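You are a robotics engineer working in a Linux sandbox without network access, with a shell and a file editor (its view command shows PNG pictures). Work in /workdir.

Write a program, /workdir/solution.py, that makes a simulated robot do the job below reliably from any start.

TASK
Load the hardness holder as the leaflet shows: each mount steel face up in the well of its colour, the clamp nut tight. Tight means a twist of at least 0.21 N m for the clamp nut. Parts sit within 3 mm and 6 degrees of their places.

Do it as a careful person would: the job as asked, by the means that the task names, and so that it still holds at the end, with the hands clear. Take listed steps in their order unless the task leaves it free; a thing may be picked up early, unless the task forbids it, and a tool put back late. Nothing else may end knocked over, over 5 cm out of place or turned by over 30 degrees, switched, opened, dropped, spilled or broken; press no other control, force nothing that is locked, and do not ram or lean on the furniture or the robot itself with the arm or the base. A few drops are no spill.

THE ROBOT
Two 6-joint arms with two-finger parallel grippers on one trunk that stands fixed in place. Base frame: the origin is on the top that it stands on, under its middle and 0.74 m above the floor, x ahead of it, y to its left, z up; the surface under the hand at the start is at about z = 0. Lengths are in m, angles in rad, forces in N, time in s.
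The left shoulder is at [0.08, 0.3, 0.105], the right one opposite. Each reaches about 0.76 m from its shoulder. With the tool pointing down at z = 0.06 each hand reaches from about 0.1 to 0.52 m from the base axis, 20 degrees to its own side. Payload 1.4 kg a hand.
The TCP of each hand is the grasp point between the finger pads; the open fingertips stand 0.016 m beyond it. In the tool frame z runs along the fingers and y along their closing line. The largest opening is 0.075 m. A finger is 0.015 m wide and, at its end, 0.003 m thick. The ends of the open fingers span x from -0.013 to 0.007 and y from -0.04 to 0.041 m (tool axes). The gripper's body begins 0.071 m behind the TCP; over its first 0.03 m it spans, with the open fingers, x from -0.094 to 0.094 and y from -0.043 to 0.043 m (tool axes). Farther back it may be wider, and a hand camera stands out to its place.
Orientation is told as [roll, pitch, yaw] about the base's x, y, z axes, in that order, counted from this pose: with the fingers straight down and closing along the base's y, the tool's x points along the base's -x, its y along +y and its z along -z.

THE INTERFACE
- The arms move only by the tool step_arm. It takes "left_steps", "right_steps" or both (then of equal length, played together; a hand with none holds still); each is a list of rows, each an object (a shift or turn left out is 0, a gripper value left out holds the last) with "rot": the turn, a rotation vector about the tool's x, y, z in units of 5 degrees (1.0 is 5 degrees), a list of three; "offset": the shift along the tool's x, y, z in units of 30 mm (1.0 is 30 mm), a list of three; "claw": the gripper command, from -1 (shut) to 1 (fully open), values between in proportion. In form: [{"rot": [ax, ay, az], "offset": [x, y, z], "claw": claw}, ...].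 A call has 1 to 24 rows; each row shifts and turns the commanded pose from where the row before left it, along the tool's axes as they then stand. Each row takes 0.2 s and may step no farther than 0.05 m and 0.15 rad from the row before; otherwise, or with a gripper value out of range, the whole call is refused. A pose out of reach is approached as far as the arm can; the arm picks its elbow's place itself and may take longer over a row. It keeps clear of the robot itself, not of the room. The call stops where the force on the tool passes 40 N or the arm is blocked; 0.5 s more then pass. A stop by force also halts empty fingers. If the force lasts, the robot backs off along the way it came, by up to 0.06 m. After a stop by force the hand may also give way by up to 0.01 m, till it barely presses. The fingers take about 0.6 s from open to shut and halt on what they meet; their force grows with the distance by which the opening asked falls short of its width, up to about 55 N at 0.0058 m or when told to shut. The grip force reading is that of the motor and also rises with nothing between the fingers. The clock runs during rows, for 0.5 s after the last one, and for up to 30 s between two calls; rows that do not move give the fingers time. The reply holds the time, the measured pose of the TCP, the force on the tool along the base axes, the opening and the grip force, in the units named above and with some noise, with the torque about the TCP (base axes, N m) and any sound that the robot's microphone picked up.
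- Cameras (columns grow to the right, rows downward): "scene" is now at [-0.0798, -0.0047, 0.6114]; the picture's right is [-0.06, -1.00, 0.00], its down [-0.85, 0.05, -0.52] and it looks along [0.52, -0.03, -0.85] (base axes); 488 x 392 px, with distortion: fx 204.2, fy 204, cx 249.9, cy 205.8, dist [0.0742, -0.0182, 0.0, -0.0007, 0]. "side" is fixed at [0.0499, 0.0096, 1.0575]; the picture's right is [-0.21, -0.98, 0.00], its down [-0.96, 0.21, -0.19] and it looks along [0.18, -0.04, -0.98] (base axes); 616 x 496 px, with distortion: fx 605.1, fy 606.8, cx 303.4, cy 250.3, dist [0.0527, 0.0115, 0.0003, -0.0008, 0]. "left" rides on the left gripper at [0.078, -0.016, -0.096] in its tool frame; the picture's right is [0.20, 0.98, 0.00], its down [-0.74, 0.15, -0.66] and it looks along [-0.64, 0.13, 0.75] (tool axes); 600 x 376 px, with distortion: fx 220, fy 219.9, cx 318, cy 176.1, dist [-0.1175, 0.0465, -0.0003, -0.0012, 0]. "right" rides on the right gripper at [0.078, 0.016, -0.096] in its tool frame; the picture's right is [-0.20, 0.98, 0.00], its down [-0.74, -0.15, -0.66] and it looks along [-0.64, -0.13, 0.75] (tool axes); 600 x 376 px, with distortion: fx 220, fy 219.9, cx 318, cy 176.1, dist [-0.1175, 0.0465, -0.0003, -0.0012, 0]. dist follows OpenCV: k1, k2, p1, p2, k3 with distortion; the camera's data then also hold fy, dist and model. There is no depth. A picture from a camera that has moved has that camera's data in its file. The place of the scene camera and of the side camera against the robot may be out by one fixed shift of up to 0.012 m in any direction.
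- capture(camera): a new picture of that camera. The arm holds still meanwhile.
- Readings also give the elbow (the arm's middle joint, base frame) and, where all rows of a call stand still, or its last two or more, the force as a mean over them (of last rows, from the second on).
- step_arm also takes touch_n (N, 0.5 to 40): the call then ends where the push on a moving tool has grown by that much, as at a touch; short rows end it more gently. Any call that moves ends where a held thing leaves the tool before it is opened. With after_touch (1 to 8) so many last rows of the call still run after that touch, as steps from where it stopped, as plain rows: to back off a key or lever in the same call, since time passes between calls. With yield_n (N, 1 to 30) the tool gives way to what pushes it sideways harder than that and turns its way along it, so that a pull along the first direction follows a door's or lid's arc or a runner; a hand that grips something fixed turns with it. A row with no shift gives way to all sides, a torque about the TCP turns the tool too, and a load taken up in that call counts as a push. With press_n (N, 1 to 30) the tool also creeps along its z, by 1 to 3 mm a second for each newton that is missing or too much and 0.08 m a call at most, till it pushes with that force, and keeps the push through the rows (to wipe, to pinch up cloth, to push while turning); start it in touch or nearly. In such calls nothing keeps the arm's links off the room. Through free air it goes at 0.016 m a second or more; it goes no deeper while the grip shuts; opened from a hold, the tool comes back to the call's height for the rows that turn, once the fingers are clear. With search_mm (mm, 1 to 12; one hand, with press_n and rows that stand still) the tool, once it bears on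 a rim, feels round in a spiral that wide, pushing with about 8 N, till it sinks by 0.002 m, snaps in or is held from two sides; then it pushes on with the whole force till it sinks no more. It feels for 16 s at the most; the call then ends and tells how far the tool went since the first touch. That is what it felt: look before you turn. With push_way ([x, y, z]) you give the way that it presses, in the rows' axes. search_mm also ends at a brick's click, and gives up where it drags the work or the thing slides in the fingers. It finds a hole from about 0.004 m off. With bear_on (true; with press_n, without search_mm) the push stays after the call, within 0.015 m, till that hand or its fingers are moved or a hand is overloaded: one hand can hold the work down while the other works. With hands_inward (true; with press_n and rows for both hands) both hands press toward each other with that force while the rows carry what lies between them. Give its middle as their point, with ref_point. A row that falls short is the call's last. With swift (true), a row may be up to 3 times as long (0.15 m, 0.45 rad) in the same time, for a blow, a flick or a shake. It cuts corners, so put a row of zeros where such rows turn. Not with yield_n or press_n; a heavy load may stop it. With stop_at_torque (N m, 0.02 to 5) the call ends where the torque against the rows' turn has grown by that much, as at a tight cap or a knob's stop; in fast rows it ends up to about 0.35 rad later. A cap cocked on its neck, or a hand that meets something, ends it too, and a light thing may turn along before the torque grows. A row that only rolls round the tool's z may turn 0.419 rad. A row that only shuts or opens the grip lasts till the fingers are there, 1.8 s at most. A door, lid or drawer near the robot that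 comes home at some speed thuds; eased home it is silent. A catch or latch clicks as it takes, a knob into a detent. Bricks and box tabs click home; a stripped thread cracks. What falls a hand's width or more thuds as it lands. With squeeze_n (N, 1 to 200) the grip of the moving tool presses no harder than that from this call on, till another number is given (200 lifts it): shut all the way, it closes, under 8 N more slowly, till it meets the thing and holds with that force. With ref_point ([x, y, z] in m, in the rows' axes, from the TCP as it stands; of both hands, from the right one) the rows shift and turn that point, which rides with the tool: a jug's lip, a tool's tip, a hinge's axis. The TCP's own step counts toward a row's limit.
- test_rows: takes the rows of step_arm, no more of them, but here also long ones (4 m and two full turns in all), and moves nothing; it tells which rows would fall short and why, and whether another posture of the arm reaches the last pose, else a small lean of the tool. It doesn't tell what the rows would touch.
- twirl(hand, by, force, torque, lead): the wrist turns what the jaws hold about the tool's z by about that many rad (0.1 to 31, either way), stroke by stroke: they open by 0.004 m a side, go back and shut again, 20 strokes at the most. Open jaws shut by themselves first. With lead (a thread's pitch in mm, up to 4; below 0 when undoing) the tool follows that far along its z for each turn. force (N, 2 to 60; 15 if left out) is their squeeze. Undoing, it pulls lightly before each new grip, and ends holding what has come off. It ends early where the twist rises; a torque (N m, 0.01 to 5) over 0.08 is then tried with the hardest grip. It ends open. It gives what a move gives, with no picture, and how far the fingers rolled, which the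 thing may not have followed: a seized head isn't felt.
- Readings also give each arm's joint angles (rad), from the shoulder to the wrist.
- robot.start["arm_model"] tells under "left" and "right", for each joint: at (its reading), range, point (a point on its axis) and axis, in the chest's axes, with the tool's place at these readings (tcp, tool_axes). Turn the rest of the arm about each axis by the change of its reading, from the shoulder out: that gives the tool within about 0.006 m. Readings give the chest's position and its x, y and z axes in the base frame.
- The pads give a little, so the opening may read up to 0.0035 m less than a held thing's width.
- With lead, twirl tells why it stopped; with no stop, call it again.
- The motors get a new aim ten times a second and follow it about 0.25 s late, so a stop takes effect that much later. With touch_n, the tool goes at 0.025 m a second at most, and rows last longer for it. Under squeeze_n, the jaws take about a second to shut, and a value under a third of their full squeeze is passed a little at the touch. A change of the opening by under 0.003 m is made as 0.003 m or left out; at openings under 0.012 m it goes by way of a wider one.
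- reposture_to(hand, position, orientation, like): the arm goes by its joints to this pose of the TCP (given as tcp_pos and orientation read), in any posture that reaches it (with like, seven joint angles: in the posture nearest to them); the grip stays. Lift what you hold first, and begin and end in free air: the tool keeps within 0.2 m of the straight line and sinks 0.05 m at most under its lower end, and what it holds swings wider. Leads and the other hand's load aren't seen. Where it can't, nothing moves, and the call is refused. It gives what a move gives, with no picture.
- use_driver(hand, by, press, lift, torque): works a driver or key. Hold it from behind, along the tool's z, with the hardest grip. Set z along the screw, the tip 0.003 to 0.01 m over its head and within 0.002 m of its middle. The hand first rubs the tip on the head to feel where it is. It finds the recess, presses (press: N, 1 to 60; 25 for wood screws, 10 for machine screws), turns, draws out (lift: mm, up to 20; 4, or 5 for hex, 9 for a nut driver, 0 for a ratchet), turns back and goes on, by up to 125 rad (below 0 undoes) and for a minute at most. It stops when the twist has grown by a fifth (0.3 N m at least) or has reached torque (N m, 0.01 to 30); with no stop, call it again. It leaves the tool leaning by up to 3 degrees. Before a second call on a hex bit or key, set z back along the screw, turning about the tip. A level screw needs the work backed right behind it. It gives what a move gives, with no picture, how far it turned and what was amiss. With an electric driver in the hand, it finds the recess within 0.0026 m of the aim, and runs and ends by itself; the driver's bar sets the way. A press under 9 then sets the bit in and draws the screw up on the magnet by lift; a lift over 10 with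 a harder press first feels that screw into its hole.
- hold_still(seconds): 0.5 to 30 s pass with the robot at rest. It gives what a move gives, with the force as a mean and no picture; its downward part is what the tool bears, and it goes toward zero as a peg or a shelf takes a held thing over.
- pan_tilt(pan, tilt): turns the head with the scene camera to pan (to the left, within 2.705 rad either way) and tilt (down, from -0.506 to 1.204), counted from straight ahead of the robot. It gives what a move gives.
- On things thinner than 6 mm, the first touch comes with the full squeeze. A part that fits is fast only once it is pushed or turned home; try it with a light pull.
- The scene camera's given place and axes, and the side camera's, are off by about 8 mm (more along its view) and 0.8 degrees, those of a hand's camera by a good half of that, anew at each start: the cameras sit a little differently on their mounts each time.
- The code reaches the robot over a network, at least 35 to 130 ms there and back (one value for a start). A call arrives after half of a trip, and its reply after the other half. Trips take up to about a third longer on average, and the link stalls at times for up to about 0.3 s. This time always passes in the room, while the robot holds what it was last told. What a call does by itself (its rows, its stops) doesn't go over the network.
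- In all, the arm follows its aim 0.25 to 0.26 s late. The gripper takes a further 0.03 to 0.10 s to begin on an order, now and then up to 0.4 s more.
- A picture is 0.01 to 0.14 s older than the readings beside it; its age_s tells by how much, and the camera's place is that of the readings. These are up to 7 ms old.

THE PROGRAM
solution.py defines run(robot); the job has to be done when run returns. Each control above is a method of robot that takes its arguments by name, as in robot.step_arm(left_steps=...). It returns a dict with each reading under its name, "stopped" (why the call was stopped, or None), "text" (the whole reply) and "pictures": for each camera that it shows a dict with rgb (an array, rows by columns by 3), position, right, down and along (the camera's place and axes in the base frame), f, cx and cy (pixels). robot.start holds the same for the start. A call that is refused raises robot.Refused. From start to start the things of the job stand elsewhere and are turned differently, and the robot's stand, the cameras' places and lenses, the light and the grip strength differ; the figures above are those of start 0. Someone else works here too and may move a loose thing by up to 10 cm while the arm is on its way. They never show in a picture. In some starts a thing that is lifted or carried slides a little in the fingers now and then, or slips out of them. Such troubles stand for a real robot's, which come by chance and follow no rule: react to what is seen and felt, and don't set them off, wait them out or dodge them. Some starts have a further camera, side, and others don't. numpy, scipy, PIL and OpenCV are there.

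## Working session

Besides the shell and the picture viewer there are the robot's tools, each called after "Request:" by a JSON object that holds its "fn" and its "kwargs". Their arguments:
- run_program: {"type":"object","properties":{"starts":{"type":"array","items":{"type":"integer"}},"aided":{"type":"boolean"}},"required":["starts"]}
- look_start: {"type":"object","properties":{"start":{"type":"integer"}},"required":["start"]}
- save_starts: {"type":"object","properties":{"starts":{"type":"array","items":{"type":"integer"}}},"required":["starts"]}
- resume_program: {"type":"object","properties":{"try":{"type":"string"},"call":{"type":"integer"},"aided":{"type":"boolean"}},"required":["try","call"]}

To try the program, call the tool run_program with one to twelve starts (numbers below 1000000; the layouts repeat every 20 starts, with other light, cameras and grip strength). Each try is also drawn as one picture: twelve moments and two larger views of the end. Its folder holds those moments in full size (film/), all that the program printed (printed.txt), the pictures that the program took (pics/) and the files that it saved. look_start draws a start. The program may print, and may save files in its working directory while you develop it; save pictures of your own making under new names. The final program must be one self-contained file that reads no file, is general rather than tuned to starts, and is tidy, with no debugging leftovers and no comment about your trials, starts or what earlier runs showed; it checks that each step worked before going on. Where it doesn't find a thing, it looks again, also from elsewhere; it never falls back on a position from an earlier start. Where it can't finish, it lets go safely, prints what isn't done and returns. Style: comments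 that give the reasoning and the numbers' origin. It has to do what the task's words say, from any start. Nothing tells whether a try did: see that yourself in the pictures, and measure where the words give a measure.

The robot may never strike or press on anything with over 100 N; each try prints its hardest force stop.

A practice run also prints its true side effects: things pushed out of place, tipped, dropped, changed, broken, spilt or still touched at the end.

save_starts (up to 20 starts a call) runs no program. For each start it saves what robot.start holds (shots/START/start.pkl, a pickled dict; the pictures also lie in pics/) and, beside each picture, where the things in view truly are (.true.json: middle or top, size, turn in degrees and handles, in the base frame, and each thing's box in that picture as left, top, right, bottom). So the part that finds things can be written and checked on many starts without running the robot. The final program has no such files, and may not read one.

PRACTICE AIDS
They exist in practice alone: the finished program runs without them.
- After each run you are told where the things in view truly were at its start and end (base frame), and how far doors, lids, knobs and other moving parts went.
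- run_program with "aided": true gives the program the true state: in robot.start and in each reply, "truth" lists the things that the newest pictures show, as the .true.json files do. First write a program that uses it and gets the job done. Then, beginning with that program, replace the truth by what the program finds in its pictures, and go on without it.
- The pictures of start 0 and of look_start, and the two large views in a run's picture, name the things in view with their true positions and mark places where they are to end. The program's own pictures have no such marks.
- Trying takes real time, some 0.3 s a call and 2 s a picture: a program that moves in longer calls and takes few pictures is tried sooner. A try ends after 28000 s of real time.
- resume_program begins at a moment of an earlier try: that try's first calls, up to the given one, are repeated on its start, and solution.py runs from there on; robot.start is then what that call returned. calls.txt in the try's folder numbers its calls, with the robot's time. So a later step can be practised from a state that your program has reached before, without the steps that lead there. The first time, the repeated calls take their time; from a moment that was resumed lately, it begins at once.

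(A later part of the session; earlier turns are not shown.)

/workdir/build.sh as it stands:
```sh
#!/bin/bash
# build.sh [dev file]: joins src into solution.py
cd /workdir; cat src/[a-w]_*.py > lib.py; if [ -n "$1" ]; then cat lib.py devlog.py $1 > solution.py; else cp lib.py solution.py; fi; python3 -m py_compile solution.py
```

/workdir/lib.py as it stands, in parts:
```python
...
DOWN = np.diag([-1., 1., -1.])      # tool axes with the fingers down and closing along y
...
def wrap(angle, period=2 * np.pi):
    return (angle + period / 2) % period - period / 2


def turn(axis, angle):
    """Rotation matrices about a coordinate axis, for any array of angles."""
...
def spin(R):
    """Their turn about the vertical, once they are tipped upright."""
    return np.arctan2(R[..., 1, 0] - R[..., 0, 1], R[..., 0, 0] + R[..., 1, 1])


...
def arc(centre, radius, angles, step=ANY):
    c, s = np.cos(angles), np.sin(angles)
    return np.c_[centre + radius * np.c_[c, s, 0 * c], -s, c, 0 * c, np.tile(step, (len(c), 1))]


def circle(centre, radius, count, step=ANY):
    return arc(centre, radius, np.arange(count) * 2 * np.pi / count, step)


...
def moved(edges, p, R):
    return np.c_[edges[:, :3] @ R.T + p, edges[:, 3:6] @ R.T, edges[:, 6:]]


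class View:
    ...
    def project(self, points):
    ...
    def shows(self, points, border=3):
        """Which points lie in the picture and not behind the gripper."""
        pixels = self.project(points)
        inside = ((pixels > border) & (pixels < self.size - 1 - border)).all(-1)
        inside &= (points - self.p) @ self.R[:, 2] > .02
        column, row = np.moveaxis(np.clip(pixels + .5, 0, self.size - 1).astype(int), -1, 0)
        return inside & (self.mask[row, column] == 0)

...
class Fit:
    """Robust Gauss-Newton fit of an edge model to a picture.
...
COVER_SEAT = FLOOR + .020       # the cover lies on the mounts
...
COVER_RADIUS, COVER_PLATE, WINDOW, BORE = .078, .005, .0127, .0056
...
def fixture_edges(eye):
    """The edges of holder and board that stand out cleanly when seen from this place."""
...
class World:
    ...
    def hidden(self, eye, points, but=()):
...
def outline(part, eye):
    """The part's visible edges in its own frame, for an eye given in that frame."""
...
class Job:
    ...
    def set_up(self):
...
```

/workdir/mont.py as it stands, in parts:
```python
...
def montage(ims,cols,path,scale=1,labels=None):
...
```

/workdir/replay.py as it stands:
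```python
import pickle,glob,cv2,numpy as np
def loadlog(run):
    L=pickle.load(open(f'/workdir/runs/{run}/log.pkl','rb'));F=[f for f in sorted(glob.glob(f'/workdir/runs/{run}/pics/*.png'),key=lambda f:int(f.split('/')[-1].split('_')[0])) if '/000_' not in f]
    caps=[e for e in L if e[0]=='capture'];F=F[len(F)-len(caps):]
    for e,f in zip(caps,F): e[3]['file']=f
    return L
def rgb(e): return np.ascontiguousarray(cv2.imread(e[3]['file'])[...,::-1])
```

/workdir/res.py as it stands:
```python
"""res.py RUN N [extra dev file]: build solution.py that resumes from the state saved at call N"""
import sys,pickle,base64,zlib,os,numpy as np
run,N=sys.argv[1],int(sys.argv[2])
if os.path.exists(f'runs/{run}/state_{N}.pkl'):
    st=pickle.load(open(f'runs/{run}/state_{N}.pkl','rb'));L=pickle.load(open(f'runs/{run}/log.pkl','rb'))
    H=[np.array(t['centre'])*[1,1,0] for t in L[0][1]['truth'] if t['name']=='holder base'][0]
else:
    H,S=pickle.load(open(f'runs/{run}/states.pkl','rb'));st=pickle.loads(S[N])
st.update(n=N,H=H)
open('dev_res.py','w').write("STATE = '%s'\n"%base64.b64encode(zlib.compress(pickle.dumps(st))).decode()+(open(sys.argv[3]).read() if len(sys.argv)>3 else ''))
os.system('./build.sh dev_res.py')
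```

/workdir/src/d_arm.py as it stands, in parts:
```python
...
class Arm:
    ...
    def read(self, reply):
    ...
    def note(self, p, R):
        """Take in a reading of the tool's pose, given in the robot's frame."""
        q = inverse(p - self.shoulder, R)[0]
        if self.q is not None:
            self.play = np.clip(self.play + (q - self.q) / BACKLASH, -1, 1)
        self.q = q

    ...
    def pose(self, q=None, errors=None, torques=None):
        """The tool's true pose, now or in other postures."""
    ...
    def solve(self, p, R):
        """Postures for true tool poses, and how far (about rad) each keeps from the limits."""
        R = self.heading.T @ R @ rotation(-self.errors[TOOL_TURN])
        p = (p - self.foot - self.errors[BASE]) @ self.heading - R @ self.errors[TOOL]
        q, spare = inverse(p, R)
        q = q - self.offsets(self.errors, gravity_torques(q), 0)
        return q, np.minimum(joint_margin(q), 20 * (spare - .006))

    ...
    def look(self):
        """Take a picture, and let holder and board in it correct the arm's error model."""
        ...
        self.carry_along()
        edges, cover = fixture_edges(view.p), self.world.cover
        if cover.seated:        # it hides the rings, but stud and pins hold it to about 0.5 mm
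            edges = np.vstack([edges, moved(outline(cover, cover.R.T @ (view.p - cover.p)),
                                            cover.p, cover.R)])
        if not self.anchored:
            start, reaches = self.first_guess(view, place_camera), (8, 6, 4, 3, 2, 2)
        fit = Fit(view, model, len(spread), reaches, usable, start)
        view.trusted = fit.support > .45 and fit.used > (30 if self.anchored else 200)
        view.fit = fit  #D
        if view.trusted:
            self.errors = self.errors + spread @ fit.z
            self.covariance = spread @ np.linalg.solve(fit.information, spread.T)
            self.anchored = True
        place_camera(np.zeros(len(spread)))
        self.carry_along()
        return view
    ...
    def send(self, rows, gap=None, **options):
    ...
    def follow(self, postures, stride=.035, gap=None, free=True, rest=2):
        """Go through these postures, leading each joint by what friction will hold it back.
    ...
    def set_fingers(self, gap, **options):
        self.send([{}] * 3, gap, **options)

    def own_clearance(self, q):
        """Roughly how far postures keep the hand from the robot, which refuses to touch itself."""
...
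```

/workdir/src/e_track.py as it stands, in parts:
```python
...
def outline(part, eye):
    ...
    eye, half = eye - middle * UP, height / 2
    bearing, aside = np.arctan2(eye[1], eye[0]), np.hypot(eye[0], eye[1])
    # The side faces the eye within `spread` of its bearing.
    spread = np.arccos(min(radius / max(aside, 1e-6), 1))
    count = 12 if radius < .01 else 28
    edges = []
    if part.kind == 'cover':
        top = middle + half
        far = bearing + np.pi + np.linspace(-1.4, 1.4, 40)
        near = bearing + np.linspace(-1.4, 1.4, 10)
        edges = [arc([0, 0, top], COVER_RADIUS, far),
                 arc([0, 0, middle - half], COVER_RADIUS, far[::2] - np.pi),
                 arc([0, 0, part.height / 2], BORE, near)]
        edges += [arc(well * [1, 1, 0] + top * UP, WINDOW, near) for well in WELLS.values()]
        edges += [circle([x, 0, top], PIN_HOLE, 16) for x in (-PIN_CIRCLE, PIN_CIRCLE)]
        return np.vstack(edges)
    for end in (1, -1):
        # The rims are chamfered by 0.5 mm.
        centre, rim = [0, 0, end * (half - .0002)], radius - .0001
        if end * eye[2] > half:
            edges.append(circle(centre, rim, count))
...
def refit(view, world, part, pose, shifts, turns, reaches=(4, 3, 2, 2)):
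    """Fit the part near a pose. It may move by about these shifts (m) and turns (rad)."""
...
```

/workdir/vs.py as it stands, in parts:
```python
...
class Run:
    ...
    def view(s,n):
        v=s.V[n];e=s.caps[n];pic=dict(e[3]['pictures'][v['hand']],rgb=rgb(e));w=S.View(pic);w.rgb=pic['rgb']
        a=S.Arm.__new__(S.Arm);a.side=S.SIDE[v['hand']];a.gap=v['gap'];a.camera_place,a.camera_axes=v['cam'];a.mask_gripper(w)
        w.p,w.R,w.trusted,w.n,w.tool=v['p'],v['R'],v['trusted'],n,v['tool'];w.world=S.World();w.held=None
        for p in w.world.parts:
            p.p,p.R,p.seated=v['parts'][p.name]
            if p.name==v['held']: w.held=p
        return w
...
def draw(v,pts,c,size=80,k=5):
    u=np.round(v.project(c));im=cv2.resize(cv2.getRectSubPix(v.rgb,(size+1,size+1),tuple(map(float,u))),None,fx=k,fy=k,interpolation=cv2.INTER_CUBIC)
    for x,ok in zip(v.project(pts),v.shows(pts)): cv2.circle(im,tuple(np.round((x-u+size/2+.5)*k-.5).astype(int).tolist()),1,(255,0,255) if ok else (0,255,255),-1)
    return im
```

Request:
{"fn": "resume_program", "kwargs": {"try": "012_start35", "call": 316, "aided": true}}

```text
start 35: the program ran to its end; ended at 723 s after 131 calls; force stops 0; side effects: none; picture: runs/013_start35/film.png
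truly, at the start (base frame, m): polished mount middle [0.395, 0.18, 0.02], turned -176.0 degrees; polished mount middle [0.416, 0.008, 0.02], turned 161.0 degrees; polished mount middle [0.133, 0.069, 0.01], turned 180.0 degrees; polished mount middle [0.137, -0.068, 0.01], turned -139.0 degrees; polished mount middle [0.194, 0.345, 0.01], turned -151.0 degrees; polished mount middle [0.299, 0.296, 0.02], turned -51.0 degrees; guide pin middle [0.33, 0.338, 0.017], turned 148.0 degrees; guide pin middle [0.398, 0.243, 0.027], turned -157.0 degrees; window cover middle [0.333, -0.282, 0.02], turned -22.0 degrees; clamp washer middle [0.23, 0.265, 0.02], turned -90.0 degrees; clamp nut middle [0.165, -0.012, 0.008], turned -96.0 degrees; blue t-shirt middle [0.312, 0.472, 0.044], its own corners (two of the hem, then the upper outer ends) [[0.32, 0.378, 0.003], [0.294, 0.482, 0.002], [0.441, 0.391, 0.012], [0.253, 0.403, 0.001]], the middle of its top edge [0.344, 0.582, 0.005], 12% lying open; yellow duster middle [0.267, -0.489, 0.018], its own corners [[0.304, -0.417, 0.001], [0.345, -0.531, 0.001], [0.293, -0.564, 0.016], [0.185, -0.499, 0.001]], 23% lying open; hardness holder leaflet middle [0.589, -0.06, 0.133], turned -91.0 degrees; grey kit board middle [0.315, 0.0, 0.011], turned -90.0 degrees; holder base middle [0.28, 0.0, 0.045], turned -90.0 degrees
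truly, at the end (base frame, m): polished mount middle [0.281, -0.054, 0.032], turned -90.0 degrees; polished mount middle [0.327, -0.028, 0.032], turned -94.0 degrees; polished mount middle [0.327, 0.027, 0.032], turned -90.0 degrees; polished mount middle [0.28, 0.054, 0.032], turned -90.0 degrees; polished mount middle [0.233, 0.027, 0.032], turned -89.0 degrees; polished mount middle [0.233, -0.028, 0.032], turned -90.0 degrees; guide pin middle [0.214, 0.003, 0.04], turned 146.0 degrees; guide pin middle [0.346, -0.002, 0.04], turned -11.0 degrees; window cover middle [0.281, 0.0, 0.052], turned 87.0 degrees; clamp washer middle [0.28, 0.0, 0.064], turned 105.0 degrees; clamp nut middle [0.28, 0.0, 0.082], turned 90.0 degrees; blue t-shirt middle [0.306, 0.472, 0.04], its own corners (two of the hem, then the upper outer ends) [[0.32, 0.378, 0.002], [0.294, 0.482, 0.002], [0.443, 0.393, 0.012], [0.253, 0.403, 0.001]], the middle of its top edge [0.344, 0.582, 0.005], 13% lying open; yellow duster middle [0.267, -0.489, 0.018], its own corners [[0.304, -0.417, 0.001], [0.345, -0.531, 0.001], [0.293, -0.564, 0.016], [0.185, -0.499, 0.001]], 23% lying open
calls 447 clock 723.0 real 773
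```

```bash
cd /workdir; cut -c1-420 runs/013_start35/out.txt
```

```text
319 inspect window (53.5 -282.7 19.9 T0 y69) q0.0  true(53 -282 20 T0 y69)
321 inspect window (53.5 -282.7 19.9 T0 y69) q0.0  true(53 -282 20 T0 y69)
323 inspect window (53.5 -282.7 19.9 T0 y69) q0.0  true(53 -282 20 T0 y69)
325 inspect window (53.5 -282.7 19.9 T0 y69) q0.0  true(53 -282 20 T0 y69)
327 inspect window (53.5 -282.7 19.9 T0 y69) q0.0  true(53 -282 20 T0 y69)
327 plan window (53.5 -282.7 19.9 T0 y69) q1.0 inferred true(53 -282 20 T0 y69) right cost 0.2 yaw 308 pitch -8 FINAL [ 0.  0. 52.] T0
330   pick window (52.4 -283.3 20.6 T0 y68) q1.0 inferred true(53 -282 20 T0 y69) fix 0.97/38 err [ -3.8   1.3 -36.1]
332   pick window (52.3 -283.0 20.8 T0 y69) q1.0 inferred true(53 -282 20 T0 y69) fix 0.98/36 err [ -1.8  -0.7 -17. ]
334   pick window (52.1 -282.5 20.8 T0 y69) q1.0 inferred true(53 -282 20 T0 y69) fix 0.97/34 err [-1.2 -1.2 -0.9]
336   shut 34.9
337   feel window (51.7 -283.4 20.7 T1 y69) q1.0 inferred true(52 -283 20 T0 y69) fix 0.98/34 sup 0.80 grip [ 1.7 -0.3 15.9] [-7.5  0.5] gap 34.9 F [-0.2  0.8  5. ]
339   feel window (50.3 -283.7 46.9 T1 y69) q1.0 inferred true(51 -283 48 T1 y69) fix 0.94/30 sup 0.80 grip [ 1.6 -0.3 16. ] [-7.5  0.6] gap 34.9 F [ 0.6  0.4 -3.6]
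339 put window (50.3 -283.7 46.9 T1 y69) q1.0 inferred true(51 -283 48 T1 y69) right cost 0.1 yaw 0 pitch 0 FINAL [ 0.  0. 52.] T0
341   feel window (5.6 -5.5 96.2 T2 y179) q1.0 inferred true(5 -5 96 T2 y179) fix 0.96/122 sup 0.73 grip [ 2.2 -0.4 15.6] [-7.6  0.3] gap 34.9 F [ 0.9  3.2 -0.5]
344   feel window (2.1 -0.7 93.6 T0 y180) q1.0 inferred true(2 0 93 T1 y-180) fix 0.98/122 sup 0.69 grip [ 2.2 -0.5 15.4] [-7.6  0.3] gap 34.9 F [3.  3.6 0. ]
346   feel window (0.1 -1.1 89.2 T0 y180) q1.0 inferred true(0 0 89 T1 y-180) fix 0.98/122 sup 0.76 grip [ 2.3 -0.5 15.3] [-7.7  0.3] gap 34.9 F [ 2.4  2.9 -1. ]
346   lined up 1.1 yaw -0.2
350   feel window (1.4 -1.4 93.9 T0 y180) q1.0 inferred true(1 0 94 T1 y-180) fix 0.97/120 sup 0.69 grip [ 2.3 -0.5 15.3] [-7.7  0.2] gap 34.9 F [ 2.8  4.2 -1.4]
352   feel window (-0.7 -0.9 90.5 T0 y180) q1.0 inferred true(-1 0 90 T0 y-180) fix 0.98/118 sup 0.72 grip [ 2.3 -0.6 15.4] [-7.6  0.2] gap 34.9 F [ 3.4  2.8 -0.9]
352   lined up 1.2 yaw -0.0
356   feel window (1.6 -0.7 95.0 T0 y179) q1.0 inferred true(1 0 95 T1 y179) fix 0.98/120 sup 0.70 grip [ 2.4 -0.5 15.3] [-7.7  0.2] gap 34.9 F [ 3.4  3.1 -0.9]
358   feel window (-0.1 -1.1 89.9 T0 y180) q1.0 inferred true(0 0 89 T0 y-180) fix 0.97/122 sup 0.73 grip [ 2.4 -0.5 15.3] [-7.7  0.2] gap 34.9 F [2.9 3.5 0.3]
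358   lined up 1.2 yaw -0.0
360   feel window (0.1 -1.1 84.0 T0 y-180) q1.0 inferred true(0 0 83 T0 y-180) fix 0.96/137 sup 0.73 grip [ 2.4 -0.5 15.3] [-7.6  0.2] gap 34.9 F [ 2.3  2.9 -0.6]
362   feel window (0.1 -0.6 65.0 T0 y180) q1.0 inferred true(0 0 65 T0 y-180) fix 0.96/159 sup 0.74 grip [ 2.2 -0.4 15.4] [-7.6  0.3] gap 34.9 F [ 0.6  0.3 -0.8]
362   cover yaw 0.01
364   feel window (-0.1 -0.8 57.0 T0 y-180) q1.0 inferred true(0 0 57 T1 y-180) fix 0.96/163 sup 0.72 grip [ 2.1 -0.4 15.6] [-7.4  0.3] gap 34.9 F [-0.1 -0.5 -0.7]
366   feel window (-0.3 -0.6 52.2 T0 y-180) q1.0 inferred true(0 0 52 T0 y-180) fix 0.93/173 sup 0.72 grip [ 2.3 -0.2 15.3] [-6.7  0.2] gap 34.9 F [3.1 1.1 7. ]
369   check 0.80 115 [-0.  -0.4  0.2]
369 SEATED window (-0.0 -0.4 52.2 T0 y-180) q1.0 inferred true(0 0 52 T0 y-180)
369 plan washer (-50.7 266.1 20.0 T0 y0) q3.7  true(-50 265 20 T0 y0) left cost 1.3 yaw 15 pitch 0 FINAL [ 0.  0. 64.] T0
373   pick washer (-49.9 266.1 20.1 T0 y0) q1.0  true(-50 265 20 T0 y0) fix 0.90/86 err [ -1.7  -0.6 -35.4]
375   pick washer (-50.2 265.9 20.1 T0 y0) q1.0  true(-50 265 20 T0 y0) fix 0.82/74 err [ -0.3  -0.1 -15.4]
377   pick washer (-50.1 266.0 20.0 T0 y0) q1.0  true(-50 265 20 T0 y0) fix 0.81/69 err [ 0.7 -0.1 -0.1]
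379   shut 28.4
380   feel washer (-50.4 266.5 19.8 T0 y0) q1.0  true(-50 266 20 T0 y0) fix 0.86/71 sup 0.93 grip [-1.   0.3 12.8] [0.4 0.3] gap 28.4 F [1.6 0.9 5.6]
382   feel washer (-49.1 266.5 49.2 T0 y-0) q1.0  true(-49 265 50 T0 y0) fix 0.91/85 sup 0.90 grip [-1.1  0.4 12.9] [0.4 0.3] gap 28.4 F [ 0.8 -0.4 -1.5]
382 put washer (-49.1 266.5 49.2 T0 y-0) q1.0  true(-49 265 50 T0 y0) left cost 1.2 yaw 0 pitch 0 FINAL [ 0.  0. 64.] T0
386   feel washer (-4.6 2.4 101.9 T0 y-166) q1.0  true(-4 4 103 T0 y-166) fix 0.74/244 sup 0.61 grip [-1.1  0.3 13. ] [0.4 0.3] gap 28.4 F [-0.5  0.4  0.5]
389   feel washer (0.4 -0.2 88.7 T0 y-165) q1.0  true(1 1 90 T1 y-165) fix 0.74/243 sup 0.78 grip [-1.   0.3 13.1] [0.4 0.3] gap 28.4 F [-0.1 -0.8  0.4]
391   feel washer (0.0 0.0 82.9 T0 y-165) q1.0  true(1 1 84 T0 y-165) fix 0.72/239 sup 0.82 grip [-1.1  0.3 13.2] [0.4 0.3] gap 28.4 F [0.2 0.3 1.7]
391   lined up 0.0 yaw -0.1
393   feel washer (0.9 0.8 79.6 T0 y-165) q1.0  true(2 2 81 T2 y-164) fix 0.70/241 sup 0.72 grip [-1.   0.3 13. ] [0.4 0.3] gap 28.4 F [-1.  -1.5  8.9]
393   STUCK
397   feel washer (-1.3 -1.0 87.8 T0 y-165) q1.0  true(0 0 89 T3 y-164) fix 0.74/240 sup 0.77 grip [-0.9  0.3 12.8] [0.4 0.3] gap 28.4 F [-0.9  0.   1.5]
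399   feel washer (1.0 1.9 81.2 T0 y-165) q1.0  true(2 3 82 T3 y-164) fix 0.72/241 sup 0.75 grip [-0.8  0.2 12.7] [0.4 0.3] gap 28.4 F [0.6 0.5 0.7]
399   lined up 2.1 yaw 0.2
403   feel washer (0.0 0.9 86.1 T0 y-165) q1.0  true(1 2 87 T3 y-164) fix 0.71/241 sup 0.83 grip [-0.7  0.2 12.5] [0.4 0.3] gap 28.4 F [0.2 1.6 1.9]
405   feel washer (0.5 1.0 81.1 T0 y-165) q1.0  true(1 2 81 T3 y-164) fix 0.71/237 sup 0.77 grip [-0.6  0.2 12.4] [0.4 0.3] gap 28.4 F [1.1 0.1 1.1]
405   lined up 1.2 yaw 0.1
407   feel washer (-1.2 -0.9 74.1 T0 y-165) q1.0  true(0 0 74 T11 y-162) fix 0.70/234 sup 0.67 grip [-1.2  0.3 11.8] [0.4 0.3] gap 28.3 F [1.6 0.7 1.4]
409   feel washer (-1.3 -1.1 65.9 T0 y-165) q1.0  true(0 0 66 T7 y-161) fix 0.72/223 sup 0.68 grip [-1.5  0.4 11.9] [0.4 0.3] gap 28.3 F [-1.2 -1.3  7.2]
412   check 0.75 42 [-0.4 -0.6  0.1]
412 SEATED washer (-0.4 -0.6 64.1 T0 y-165) q1.0  true(0 0 64 T0 y-161)
412 plan clamp (-115.2 -11.9 8.0 T0 y0) q2.7  true(-115 -12 8 T0 y-6) left cost 0.1 yaw 180 pitch 0 FINAL [ 0.  0. 74.] T0
415   pick clamp (-116.4 -15.2 8.0 T0 y0) q1.0  true(-115 -12 8 T0 y-6) fix 0.57/126 err [  4.4  -3.9 -35.7]
417   pick clamp (-116.9 -14.8 8.0 T0 y0) q1.0  true(-115 -12 8 T0 y-6) fix 0.54/113 err [ -0.   -1.8 -14. ]
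419   pick clamp (-117.8 -15.6 9.1 T0 y0) q1.0  true(-115 -12 8 T0 y-6) fix 0.40/101 err [-0.6 -0.3  2.1]
421   pick clamp (-115.5 -14.3 10.9 T0 y0) q1.0  true(-115 -12 8 T0 y-6) fix 0.40/106 err [-2.1  1.2  0.6]
423   pick clamp (-114.3 -12.3 10.8 T0 y0) q1.0  true(-115 -12 8 T0 y-6) fix 0.52/102 err [-1.9  0.2  1.6]
425   shut 32.8
426   feel clamp (-114.5 -12.3 10.7 T0 y-0) q1.0  true(-115 -12 8 T0 y2) fix 0.55/102 sup 0.72 grip [ 1.6 -0.2 12.2] [-0.2 -0.3] gap 32.8 F [-0.8  2.  -0.4]
428   feel clamp (-115.1 -8.7 39.0 T1 y-0) q1.0  true(-116 -9 36 T1 y2) fix 0.59/120 sup 0.85 grip [ 1.3 -0.3 12.4] [-0.2 -0.3] gap 32.8 F [ 0.4  0.2 -2.6]
428 put clamp (-115.1 -8.7 39.0 T1 y-0) q1.0  true(-116 -9 36 T1 y2) left cost 0.1 yaw 0 pitch 0 FINAL [ 0.  0. 74.] T0
430   feel clamp (-8.0 -2.0 103.7 T1 y14) q1.0  true(-8 -2 103 T1 y15) fix 0.81/211 sup 0.89 grip [ 1.1 -0.3 12.6] [-0.2 -0.3] gap 32.8 F [-1.2 -0.5  0. ]
433   feel clamp (-1.1 -0.4 92.4 T0 y15) q1.0  true(-1 0 91 T0 y16) fix 0.81/217 sup 0.77 grip [ 1.  -0.3 12.8] [-0.2 -0.3] gap 32.8 F [-1.1 -0.4  0.3]
435   feel clamp (-0.7 -0.3 88.2 T0 y15) q1.0  true(-1 0 87 T0 y17) fix 0.80/214 sup 0.80 grip [ 1.1 -0.3 12.8] [-0.2 -0.3] gap 32.8 F [ 1.5 -3.3 -0.1]
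435   lined up 0.7 yaw -0.1
435 STATE nut over stud clamp (-0.7 -0.3 88.2 T0 y15) q1.0  true(-1 0 87 T0 y17)
435 STATE clamp (-0.7 -0.3 88.2 T0 y15) q1.0  true(-1 0 87 T0 y17)
437   feel clamp (0.2 -0.3 83.7 T0 y15) q1.0  true(0 0 83 T0 y16) fix 0.80/217 sup 0.83 grip [ 1.2 -0.3 12.8] [-0.2 -0.3] gap 32.8 F [ 0.6 -1.2  5.6]
437 STATE clamp (0.2 -0.3 83.7 T0 y15) q1.0  true(0 0 83 T0 y16)
clock: 573.8
left_tcp_pos: [0.271, -0.0155, 0.1018]
left_orientation: [0.037, -0.032, -2.773]
left_contact_force: [2.1, -2.0, 0.0]
left_mean force: [1.57, -2.3, 0.46]
left_torque: [0.07, -0.01, 0.05]
left_finger_gap: 0.0749
left_grip_force: 0.0
left_joint angles: [1.08, 0.358, 0.0, 1.489, 1.262, 1.536, -1.691]
left_elbow: [0.113, 0.201, 0.3521]
right_tcp_pos: [0.3226, -0.4474, 0.1915]
right_orientation: [-0.01, -0.269, -0.515]
right_contact_force: [-0.4, -0.6, 0.2]
right_mean force: [0.63, -0.48, 0.0]
right_torque: [-0.05, 0.0, 0.0]
right_finger_gap: 0.043
right_grip_force: 0.1
right_joint angles: [-0.506, 0.063, 0.0, 1.482, 1.33, 1.583, 0.009]
right_elbow: [0.0919, -0.3179, 0.3691]
chest position: [0.0001, 0.0001, 0.1051]
chest axes: [[1.0, 0.0, 0.0], [0.0, 1.0, 0.0], [0.0, 0.0, 1.0]]
head pan, tilt: [0.007, 0.908]
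fingers rolled: 3.124
strokes: 3
439 twirl clamp (0.2 -0.3 83.7 T0 y15) q1.0  true(0 0 82 T0 y-160) fix 0.77/201 [-0.6 -4.1 96.9] [-1.1  0.4 -0.1 -0.3 -0.  -1.7]
[{'name': 'clamp nut', 'centre': [0.28, 0.0, 0.082], 'size': [0.033, 0.033, 0.016], 'yaw': 110.0, 'tilt': 0, 'foot_top_z': [0.074, 0.09]}]
clock: 649.2
left_tcp_pos: [0.2732, -0.0149, 0.0823]
left_orientation: [0.083, -0.003, -3.103]
left_contact_force: [0.7, -2.3, 1.4]
left_mean force: [1.02, -1.84, 1.27]
left_torque: [0.03, 0.0, 0.02]
left_finger_gap: 0.0751
left_grip_force: 0.1
left_joint angles: [1.061, 0.278, 0.0, 1.681, 1.112, 1.531, -2.04]
left_elbow: [0.1049, 0.22, 0.3589]
right_tcp_pos: [0.3216, -0.4468, 0.1924]
right_orientation: [-0.01, -0.269, -0.519]
right_contact_force: [-0.7, -0.7, 0.0]
right_mean force: [0.31, -0.25, -0.14]
right_torque: [-0.01, -0.05, 0.0]
right_finger_gap: 0.043
right_grip_force: 0.0
right_joint angles: [-0.506, 0.059, 0.0, 1.482, 1.332, 1.583, 0.012]
right_elbow: [0.091, -0.3171, 0.3689]
chest position: [0.0001, 0.0001, 0.1051]
chest axes: [[1.0, 0.0, 0.0], [0.0, 1.0, 0.0], [0.0, 0.0, 1.0]]
head pan, tilt: [0.007, 0.908]
fingers rolled: 0.227
strokes: 2
441 twirl clamp (0.2 -0.3 83.7 T0 y15) q1.0  true(0 0 82 T0 y-177) fix 0.72/177 [-0.2 -4.4 76.2] [-1.1  0.3  0.1 -0.5 -0.  -2. ]
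[{'name': 'clamp nut', 'centre': [0.28, 0.0, 0.082], 'size': [0.033, 0.033, 0.016], 'yaw': 93.0, 'tilt': 0, 'foot_top_z': [0.074, 0.09]}]
clock: 714.3
left_tcp_pos: [0.2706, -0.0118, 0.0755]
left_orientation: [0.065, -0.083, -2.396]
left_contact_force: [-1.1, 2.0, -0.5]
left_mean force: [-0.47, 1.8, -0.69]
left_torque: [-0.04, 0.05, -0.05]
left_finger_gap: 0.0749
left_grip_force: 0.1
left_joint angles: [1.061, 0.368, 0.0, 1.573, 1.117, 1.504, -1.33]
left_elbow: [0.116, 0.1991, 0.3509]
right_tcp_pos: [0.3211, -0.4465, 0.1928]
right_orientation: [-0.009, -0.269, -0.519]
right_contact_force: [0.7, -0.7, -0.9]
right_mean force: [0.2, -0.02, 0.07]
right_torque: [0.0, -0.01, 0.0]
right_finger_gap: 0.043
right_grip_force: 0.1
right_joint angles: [-0.506, 0.058, 0.0, 1.482, 1.333, 1.583, 0.012]
right_elbow: [0.091, -0.3171, 0.3689]
chest position: [0.0001, 0.0001, 0.1051]
chest axes: [[1.0, 0.0, 0.0], [0.0, 1.0, 0.0], [0.0, 0.0, 1.0]]
head pan, tilt: [0.007, 0.908]
fingers rolled: 0.925
strokes: 2
stopped: the twist at the wrist rose to the torque asked for
443 twirl clamp (0.2 -0.3 83.7 T0 y15) q1.0  true(0 0 82 T0 y-180) fix 0.58/222 [-1.3 -0.5 72. ] [-1.1  0.4  0.  -0.5 -0.1 -1.3]
[{'name': 'clamp nut', 'centre': [0.28, 0.0, 0.082], 'size': [0.033, 0.033, 0.016], 'yaw': 90.0, 'tilt': 0, 'foot_top_z': [0.074, 0.09]}]
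```

```bash
cd /workdir && cat > t18.py <<'E'
import sys
from vs import *
from lib import *
from mont import montage
r=Run(sys.argv[1]);ims=[];lab=[];k=sys.argv[3]
for n in eval(sys.argv[2]):
    v=r.view(n);P=getattr(v.world,k);p,R=P.p,P.R
    ims.append(draw(v,moved(outline(P,R.T@(v.p-p)),p,R)[:,:3],p,100,4));lab.append(n)
montage(ims,4,'v/a.png',1,lab)
E
sed -i 's/caps=\[e for e in L if e\[0\]==.capture.\];F=F\[len(F)-len(caps):\]/&/' replay.py; python3 t18.py 013_start35 '[415,417,421,423,428,433,435,437,439,441,443]' nut
```

```text
(no output)
```

View /workdir/v/a.png

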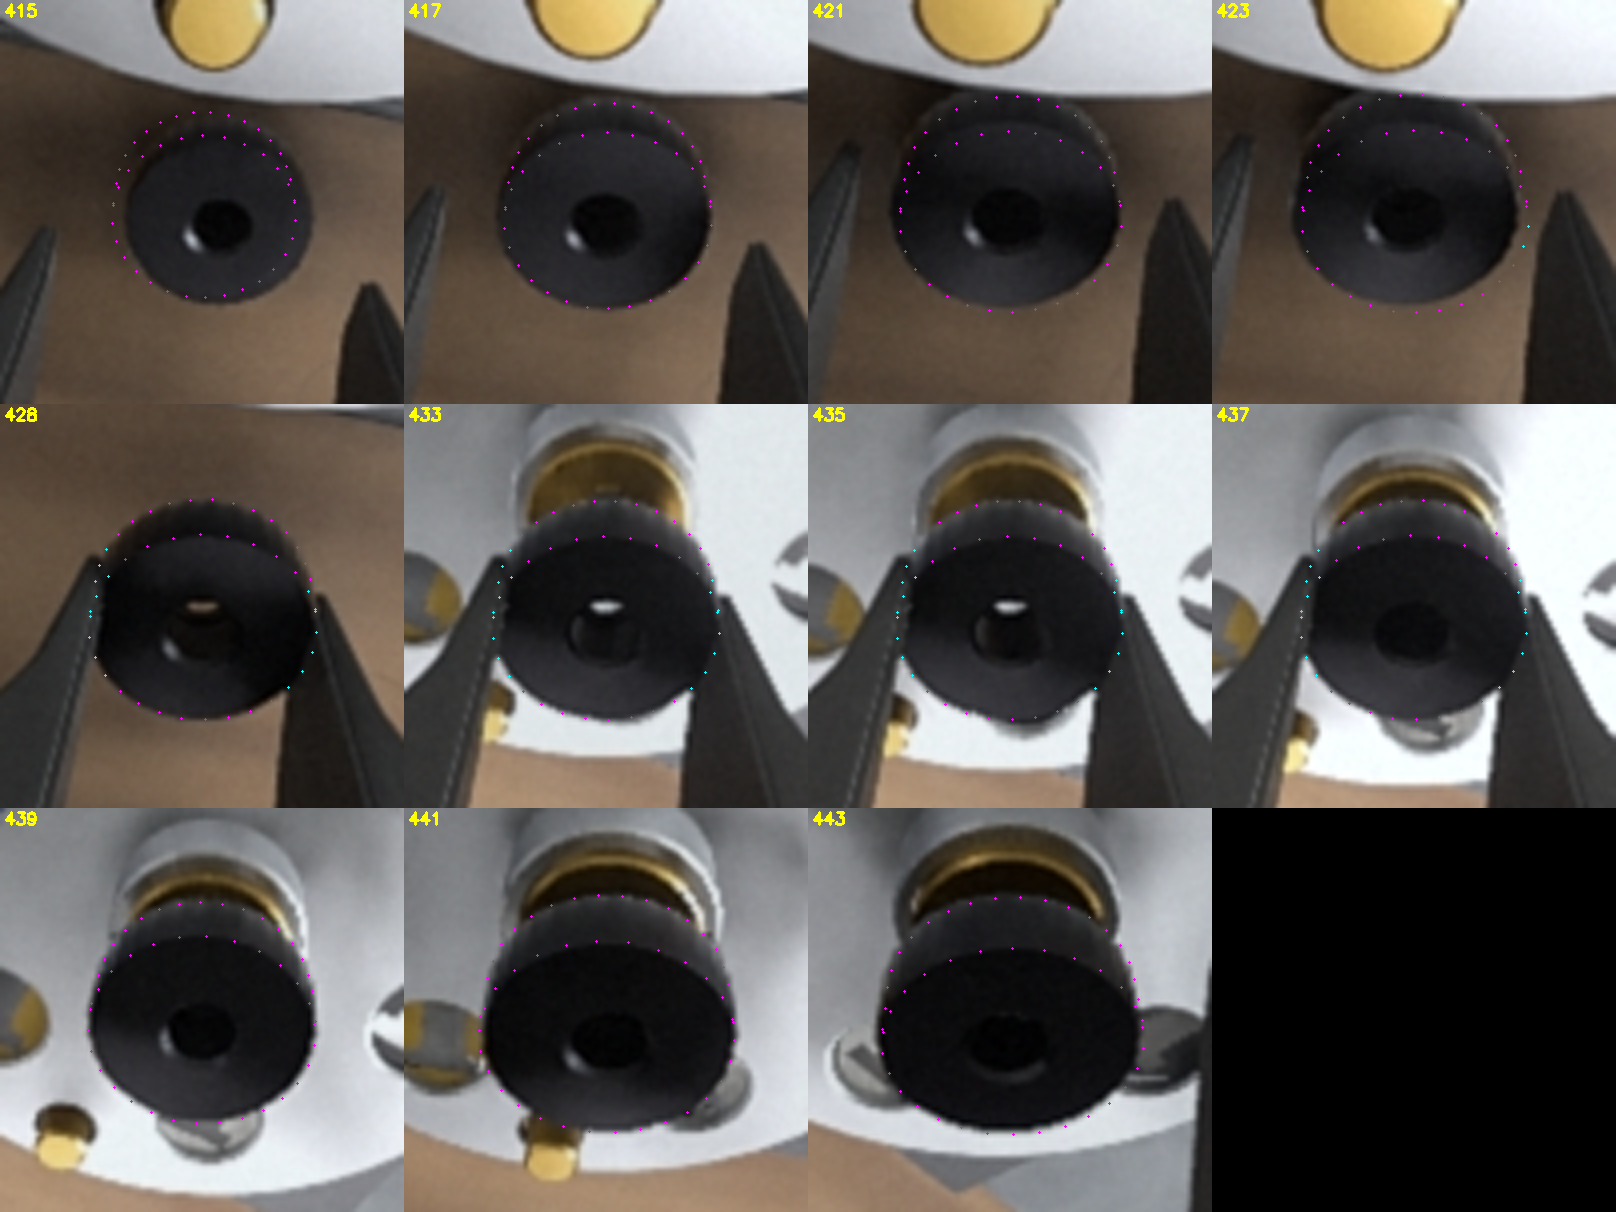

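```bash
cd /workdir && cat > t19.py <<'E'
import sys
from vs import *
from lib import *
from mont import montage
r=Run(sys.argv[1]);ims=[];lab=[]
for n in eval(sys.argv[2]):
    v=r.view(n);w=v.world;c=w.cover;E=fixture_edges(v.p)
    if c.seated: E=np.vstack([E,moved(outline(c,c.R.T@(v.p-c.p)),c.p,c.R)])
    P=E[:,:3];h=w.hidden(v.p,P)
    if c.seated: h&=(P[:,2]<COVER_SEAT-.001)|w.hidden(v.p,P,[c])
    P=P[v.shows(P)&~h&(np.linalg.norm(P-v.p,axis=1)<.5)];k=1.5
    im=cv2.resize(v.rgb,None,fx=k,fy=k,interpolation=cv2.INTER_CUBIC)
    for x in v.project(P): cv2.circle(im,tuple(np.round((x+.5)*k-.5).astype(int).tolist()),1,(255,0,255),-1)
    ims.append(im);lab.append(n)
montage(ims,2,'v/a.png',1,lab)
E
python3 t19.py 013_start35 '[415,421,391,358]'
```

```text
(no output)
```

View /workdir/v/a.png

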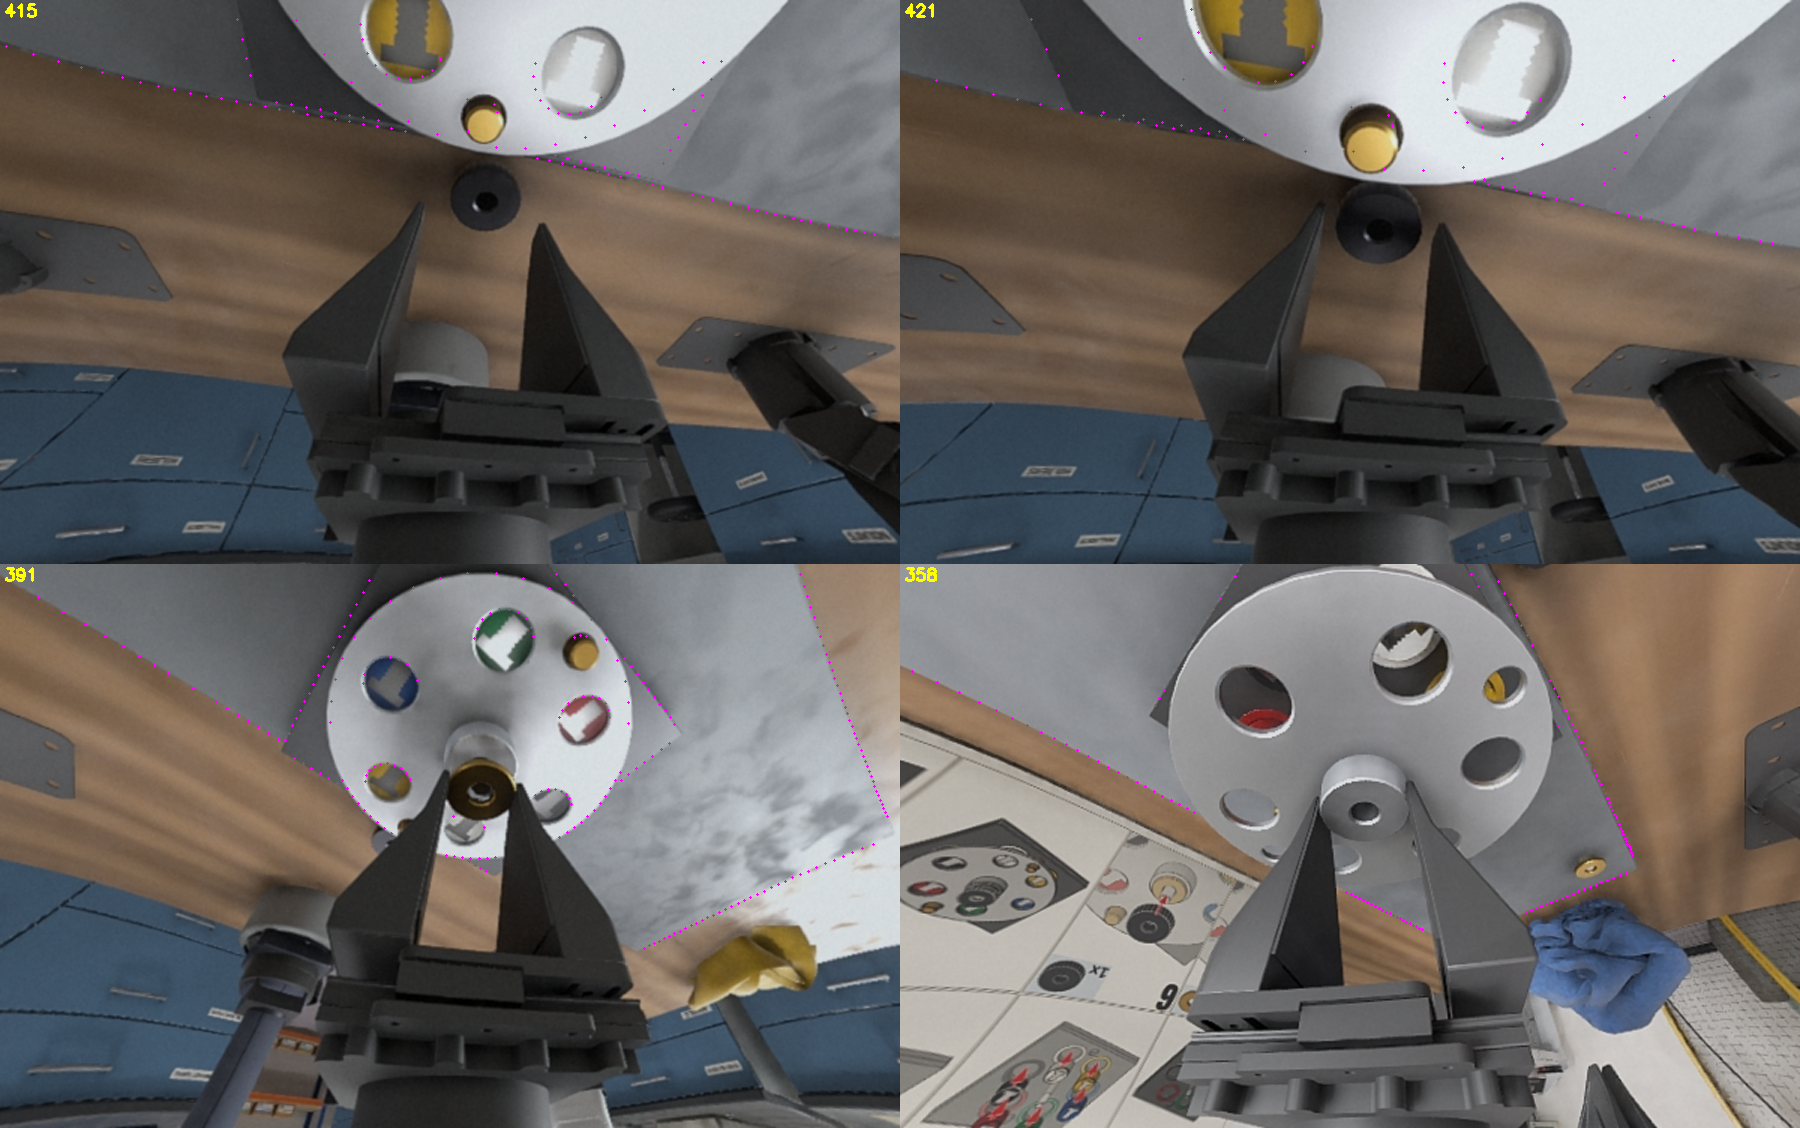

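```bash
cd /workdir && head -3 runs/013_start35/calls.txt; tail -3 runs/013_start35/calls.txt; python3 - <<'E'
def sub(f,a,b,cnt=1):
    s=open(f).read();assert s.count(a)>=1,(f,a);open(f,'w').write(s.replace(a,b,cnt))
sub('src/d_arm.py','''        view.trusted = fit.support''','''        if fit.support < .75:       # near things may lie further off than the search has reached
            wide = Fit(view, model, len(spread), (16, 11, 7, 4, 3, 2, 2), usable, start)
            fit = wide if wide.support > fit.support + .05 else fit
        view.trusted = fit.support''')
sub('src/e_track.py','''        far = bearing + np.pi + np.linspace(-1.4, 1.4, 40)
''','''        far = bearing + np.linspace(spread, 2 * np.pi - spread, 70)[1:-1]
''')
sub('src/e_track.py','''arc([0, 0, middle - half], COVER_RADIUS, far[::2] - np.pi),''','''arc([0, 0, middle - half], COVER_RADIUS,
                     bearing + spread * np.linspace(-.9, .9, int(spread / .08))),''')
E
cat > e10.py <<'E'
def nut_truth():
    t = [t for t in TAP.truth if 'nut' in t['name']]
    return t and (t[0]['centre'], t[0]['yaw'], t[0]['tilt'])
def stroke_poses(arm, z):
    yaws = np.arange(-40, 41) * .12
    q0 = arm.solve(np.array([0, 0, z]), DOWN)[0]
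    yaws = yaws - q0[5]
    q, margin = arm.solve(np.zeros((81, 3)) + [0, 0, z], turn(2, yaws) @ DOWN)
    ok = (margin > .12) & (np.abs(yaws + q0[5]) < 3) & (arm.own_clearance(q) > .02)
    return yaws[ok][::-1]
def screw_on(self, part, seat):
    arm = self.arm
    z = arm.pose()[0][2]; yaws = stroke_poses(arm, z); print(np.degrees(yaws[[0, -1]]), len(yaws))
    now = spin(arm.pose()[1] @ DOWN); now = yaws.mean() + wrap(now - yaws.mean())
    arm.held = None; z = z - .002
    for k in range(16):
        ys = yaws[yaws < now - .05] if k == 0 else yaws[1:]
        zs = z - .0015 * (ys[0] - ys) / (2 * np.pi)
        q = arm.solve(np.c_[0 * zs, 0 * zs, zs], turn(2, ys) @ DOWN)[0]
        stop = None
        for part_q in np.array_split(q, 3):
            if not len(part_q): continue
            try: arm.follow(part_q, free=False, rest=0, **({}))
            except Interrupted as why: stop = why; break
            print('   ', TAP.n, 'lag', (arm.aim - arm.q) * 1e3, 'F', arm.force, 'T', arm.torque * 100, 'p', arm.pose()[0] * 1e3, nut_truth(), 'gap %.1f' % (arm.gap * 1e3), arm.reply[arm.hand + '_grip_force'])
        if stop: print(stop); break
        arm.set_fingers(.05)
        z = zs[-1]
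        q = arm.solve(np.zeros((len(yaws), 3)) + [0, 0, z], turn(2, yaws[::-1]) @ DOWN)[0]
        arm.follow(q[::2][1:].tolist() and np.vstack([q[2::2], q[-1:]]))
        v = arm.look()
        fit = refit(v, self.world, part, (np.array([0, 0, part.p[2]]), np.eye(3)), np.diag([.0005, .0005, .002]), np.zeros((0, 3)))
        part.p = fit.p * [0, 0, 1]
        note('STATE', k, fit.p * 1e3, '%.2f' % fit.support, arm, arm.pose()[0] * 1e3, nut_truth(), 'clock', TAP.clock)
        z = part.p[2] + .003 + .011
        arm.set_fingers(0, squeeze_n=12); arm.send([{}] * 3)
    arm.set_fingers(.05)
    part.seated = True
def job_run(self):
    self.set_up(); screw_on(self, self.world.nut, None)
Job.run = job_run
E
python3 res.py 013_start35 437 e10.py
```

```text
1 1.8 s step_arm
2 3.5 s step_arm
3 7.1 s step_arm
445 716.7 s reposture_to
446 722.1 s step_arm
447 723.0 s step_arm
```

Request:
{"fn": "resume_program", "kwargs": {"try": "013_start35", "call": 437, "aided": true}}

```text
start 35: the program ran to its end; ended at 504 s after 0 calls; force stops 0; side effects: holder nut is still touched; picture: runs/014_start35/film.png
truly, at the start (base frame, m): polished mount middle [0.395, 0.18, 0.02], turned -176.0 degrees; polished mount middle [0.416, 0.008, 0.02], turned 161.0 degrees; polished mount middle [0.133, 0.069, 0.01], turned 180.0 degrees; polished mount middle [0.137, -0.068, 0.01], turned -139.0 degrees; polished mount middle [0.194, 0.345, 0.01], turned -151.0 degrees; polished mount middle [0.299, 0.296, 0.02], turned -51.0 degrees; guide pin middle [0.33, 0.338, 0.017], turned 148.0 degrees; guide pin middle [0.398, 0.243, 0.027], turned -157.0 degrees; window cover middle [0.333, -0.282, 0.02], turned -22.0 degrees; clamp washer middle [0.23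, 0.265, 0.02], turned -90.0 degrees; clamp nut middle [0.165, -0.012, 0.008], turned -96.0 degrees; blue t-shirt middle [0.312, 0.472, 0.044], its own corners (two of the hem, then the upper outer ends) [[0.32, 0.378, 0.003], [0.294, 0.482, 0.002], [0.441, 0.391, 0.012], [0.253, 0.403, 0.001]], the middle of its top edge [0.344, 0.582, 0.005], 12% lying open; yellow duster middle [0.267, -0.489, 0.018], its own corners [[0.304, -0.417, 0.001], [0.345, -0.531, 0.001], [0.293, -0.564, 0.016], [0.185, -0.499, 0.001]], 23% lying open; hardness holder leaflet middle [0.589, -0.06, 0.133], turned -91.0 degrees; grey kit board middle [0.315, 0.0, 0.011], turned -90.0 degrees; holder base middle [0.28, 0.0, 0.045], turned -90.0 degrees
truly, at the end (base frame, m): polished mount middle [0.28, -0.054, 0.032], turned -90.0 degrees; polished mount middle [0.327, -0.027, 0.032], turned -94.0 degrees; polished mount middle [0.327, 0.027, 0.032], turned -90.0 degrees; polished mount middle [0.28, 0.054, 0.032], turned -90.0 degrees; polished mount middle [0.233, 0.027, 0.032], turned -90.0 degrees; polished mount middle [0.233, -0.027, 0.032], turned -90.0 degrees; guide pin middle [0.214, 0.0, 0.039], turned 147.0 degrees; guide pin middle [0.346, 0.0, 0.039], turned -7.0 degrees; window cover middle [0.28, 0.0, 0.052], turned 90.0 degrees; clamp washer middle [0.28, 0.0, 0.064], turned 109.0 degrees; clamp nut middle [0.28, 0.0, 0.083], turned -74.0 degrees; holder base middle [0.28, 0.0, 0.045], turned -90.0 degrees; grey kit board middle [0.315, 0.0, 0.011], turned -90.0 degrees; yellow duster middle [0.267, -0.489, 0.018], its own corners [[0.304, -0.417, 0.001], [0.345, -0.531, 0.001], [0.293, -0.564, 0.016], [0.185, -0.499, 0.001]], 23% lying open; hardness holder leaflet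 middle [0.589, -0.06, 0.133], turned -91.0 degrees
e "solution.py", line 1895, in run
    job.run()
    ~~~~~~~^^
  File "solution.py", line 2022, in job_run
    self.set_up(); screw_on(self, self.world.nut, None)
                   ~~~~~~~~^^^^^^^^^^^^^^^^^^^^^^^^^^^^
  File "solution.py", line 2000, in screw_on
    zs = z - .0015 * (ys[0] - ys) / (2 * np.pi)
                      ~~^^^
IndexError: index 0 is out of bounds for axis 0 with size 0

calls 437 clock 0 real 0
```

```bash
cd /workdir && head -3 runs/014_start35/out.txt; python3 - <<'E'
s=open('e10.py').read()
s=s.replace("        ys = yaws[yaws < now - .05] if k == 0 else yaws[1:]\n","        ys = yaws[yaws < now - .05] if k == 0 else yaws[1:]\n        if not len(ys): ys = np.array([now])\n")
open('e10.py','w').write(s)
E
python3 res.py 013_start35 437 e10.py
```

```text
[  52.1 -167.9] 33
Traceback (most recent call last):
  File "solution.py", line 1950, in run
```

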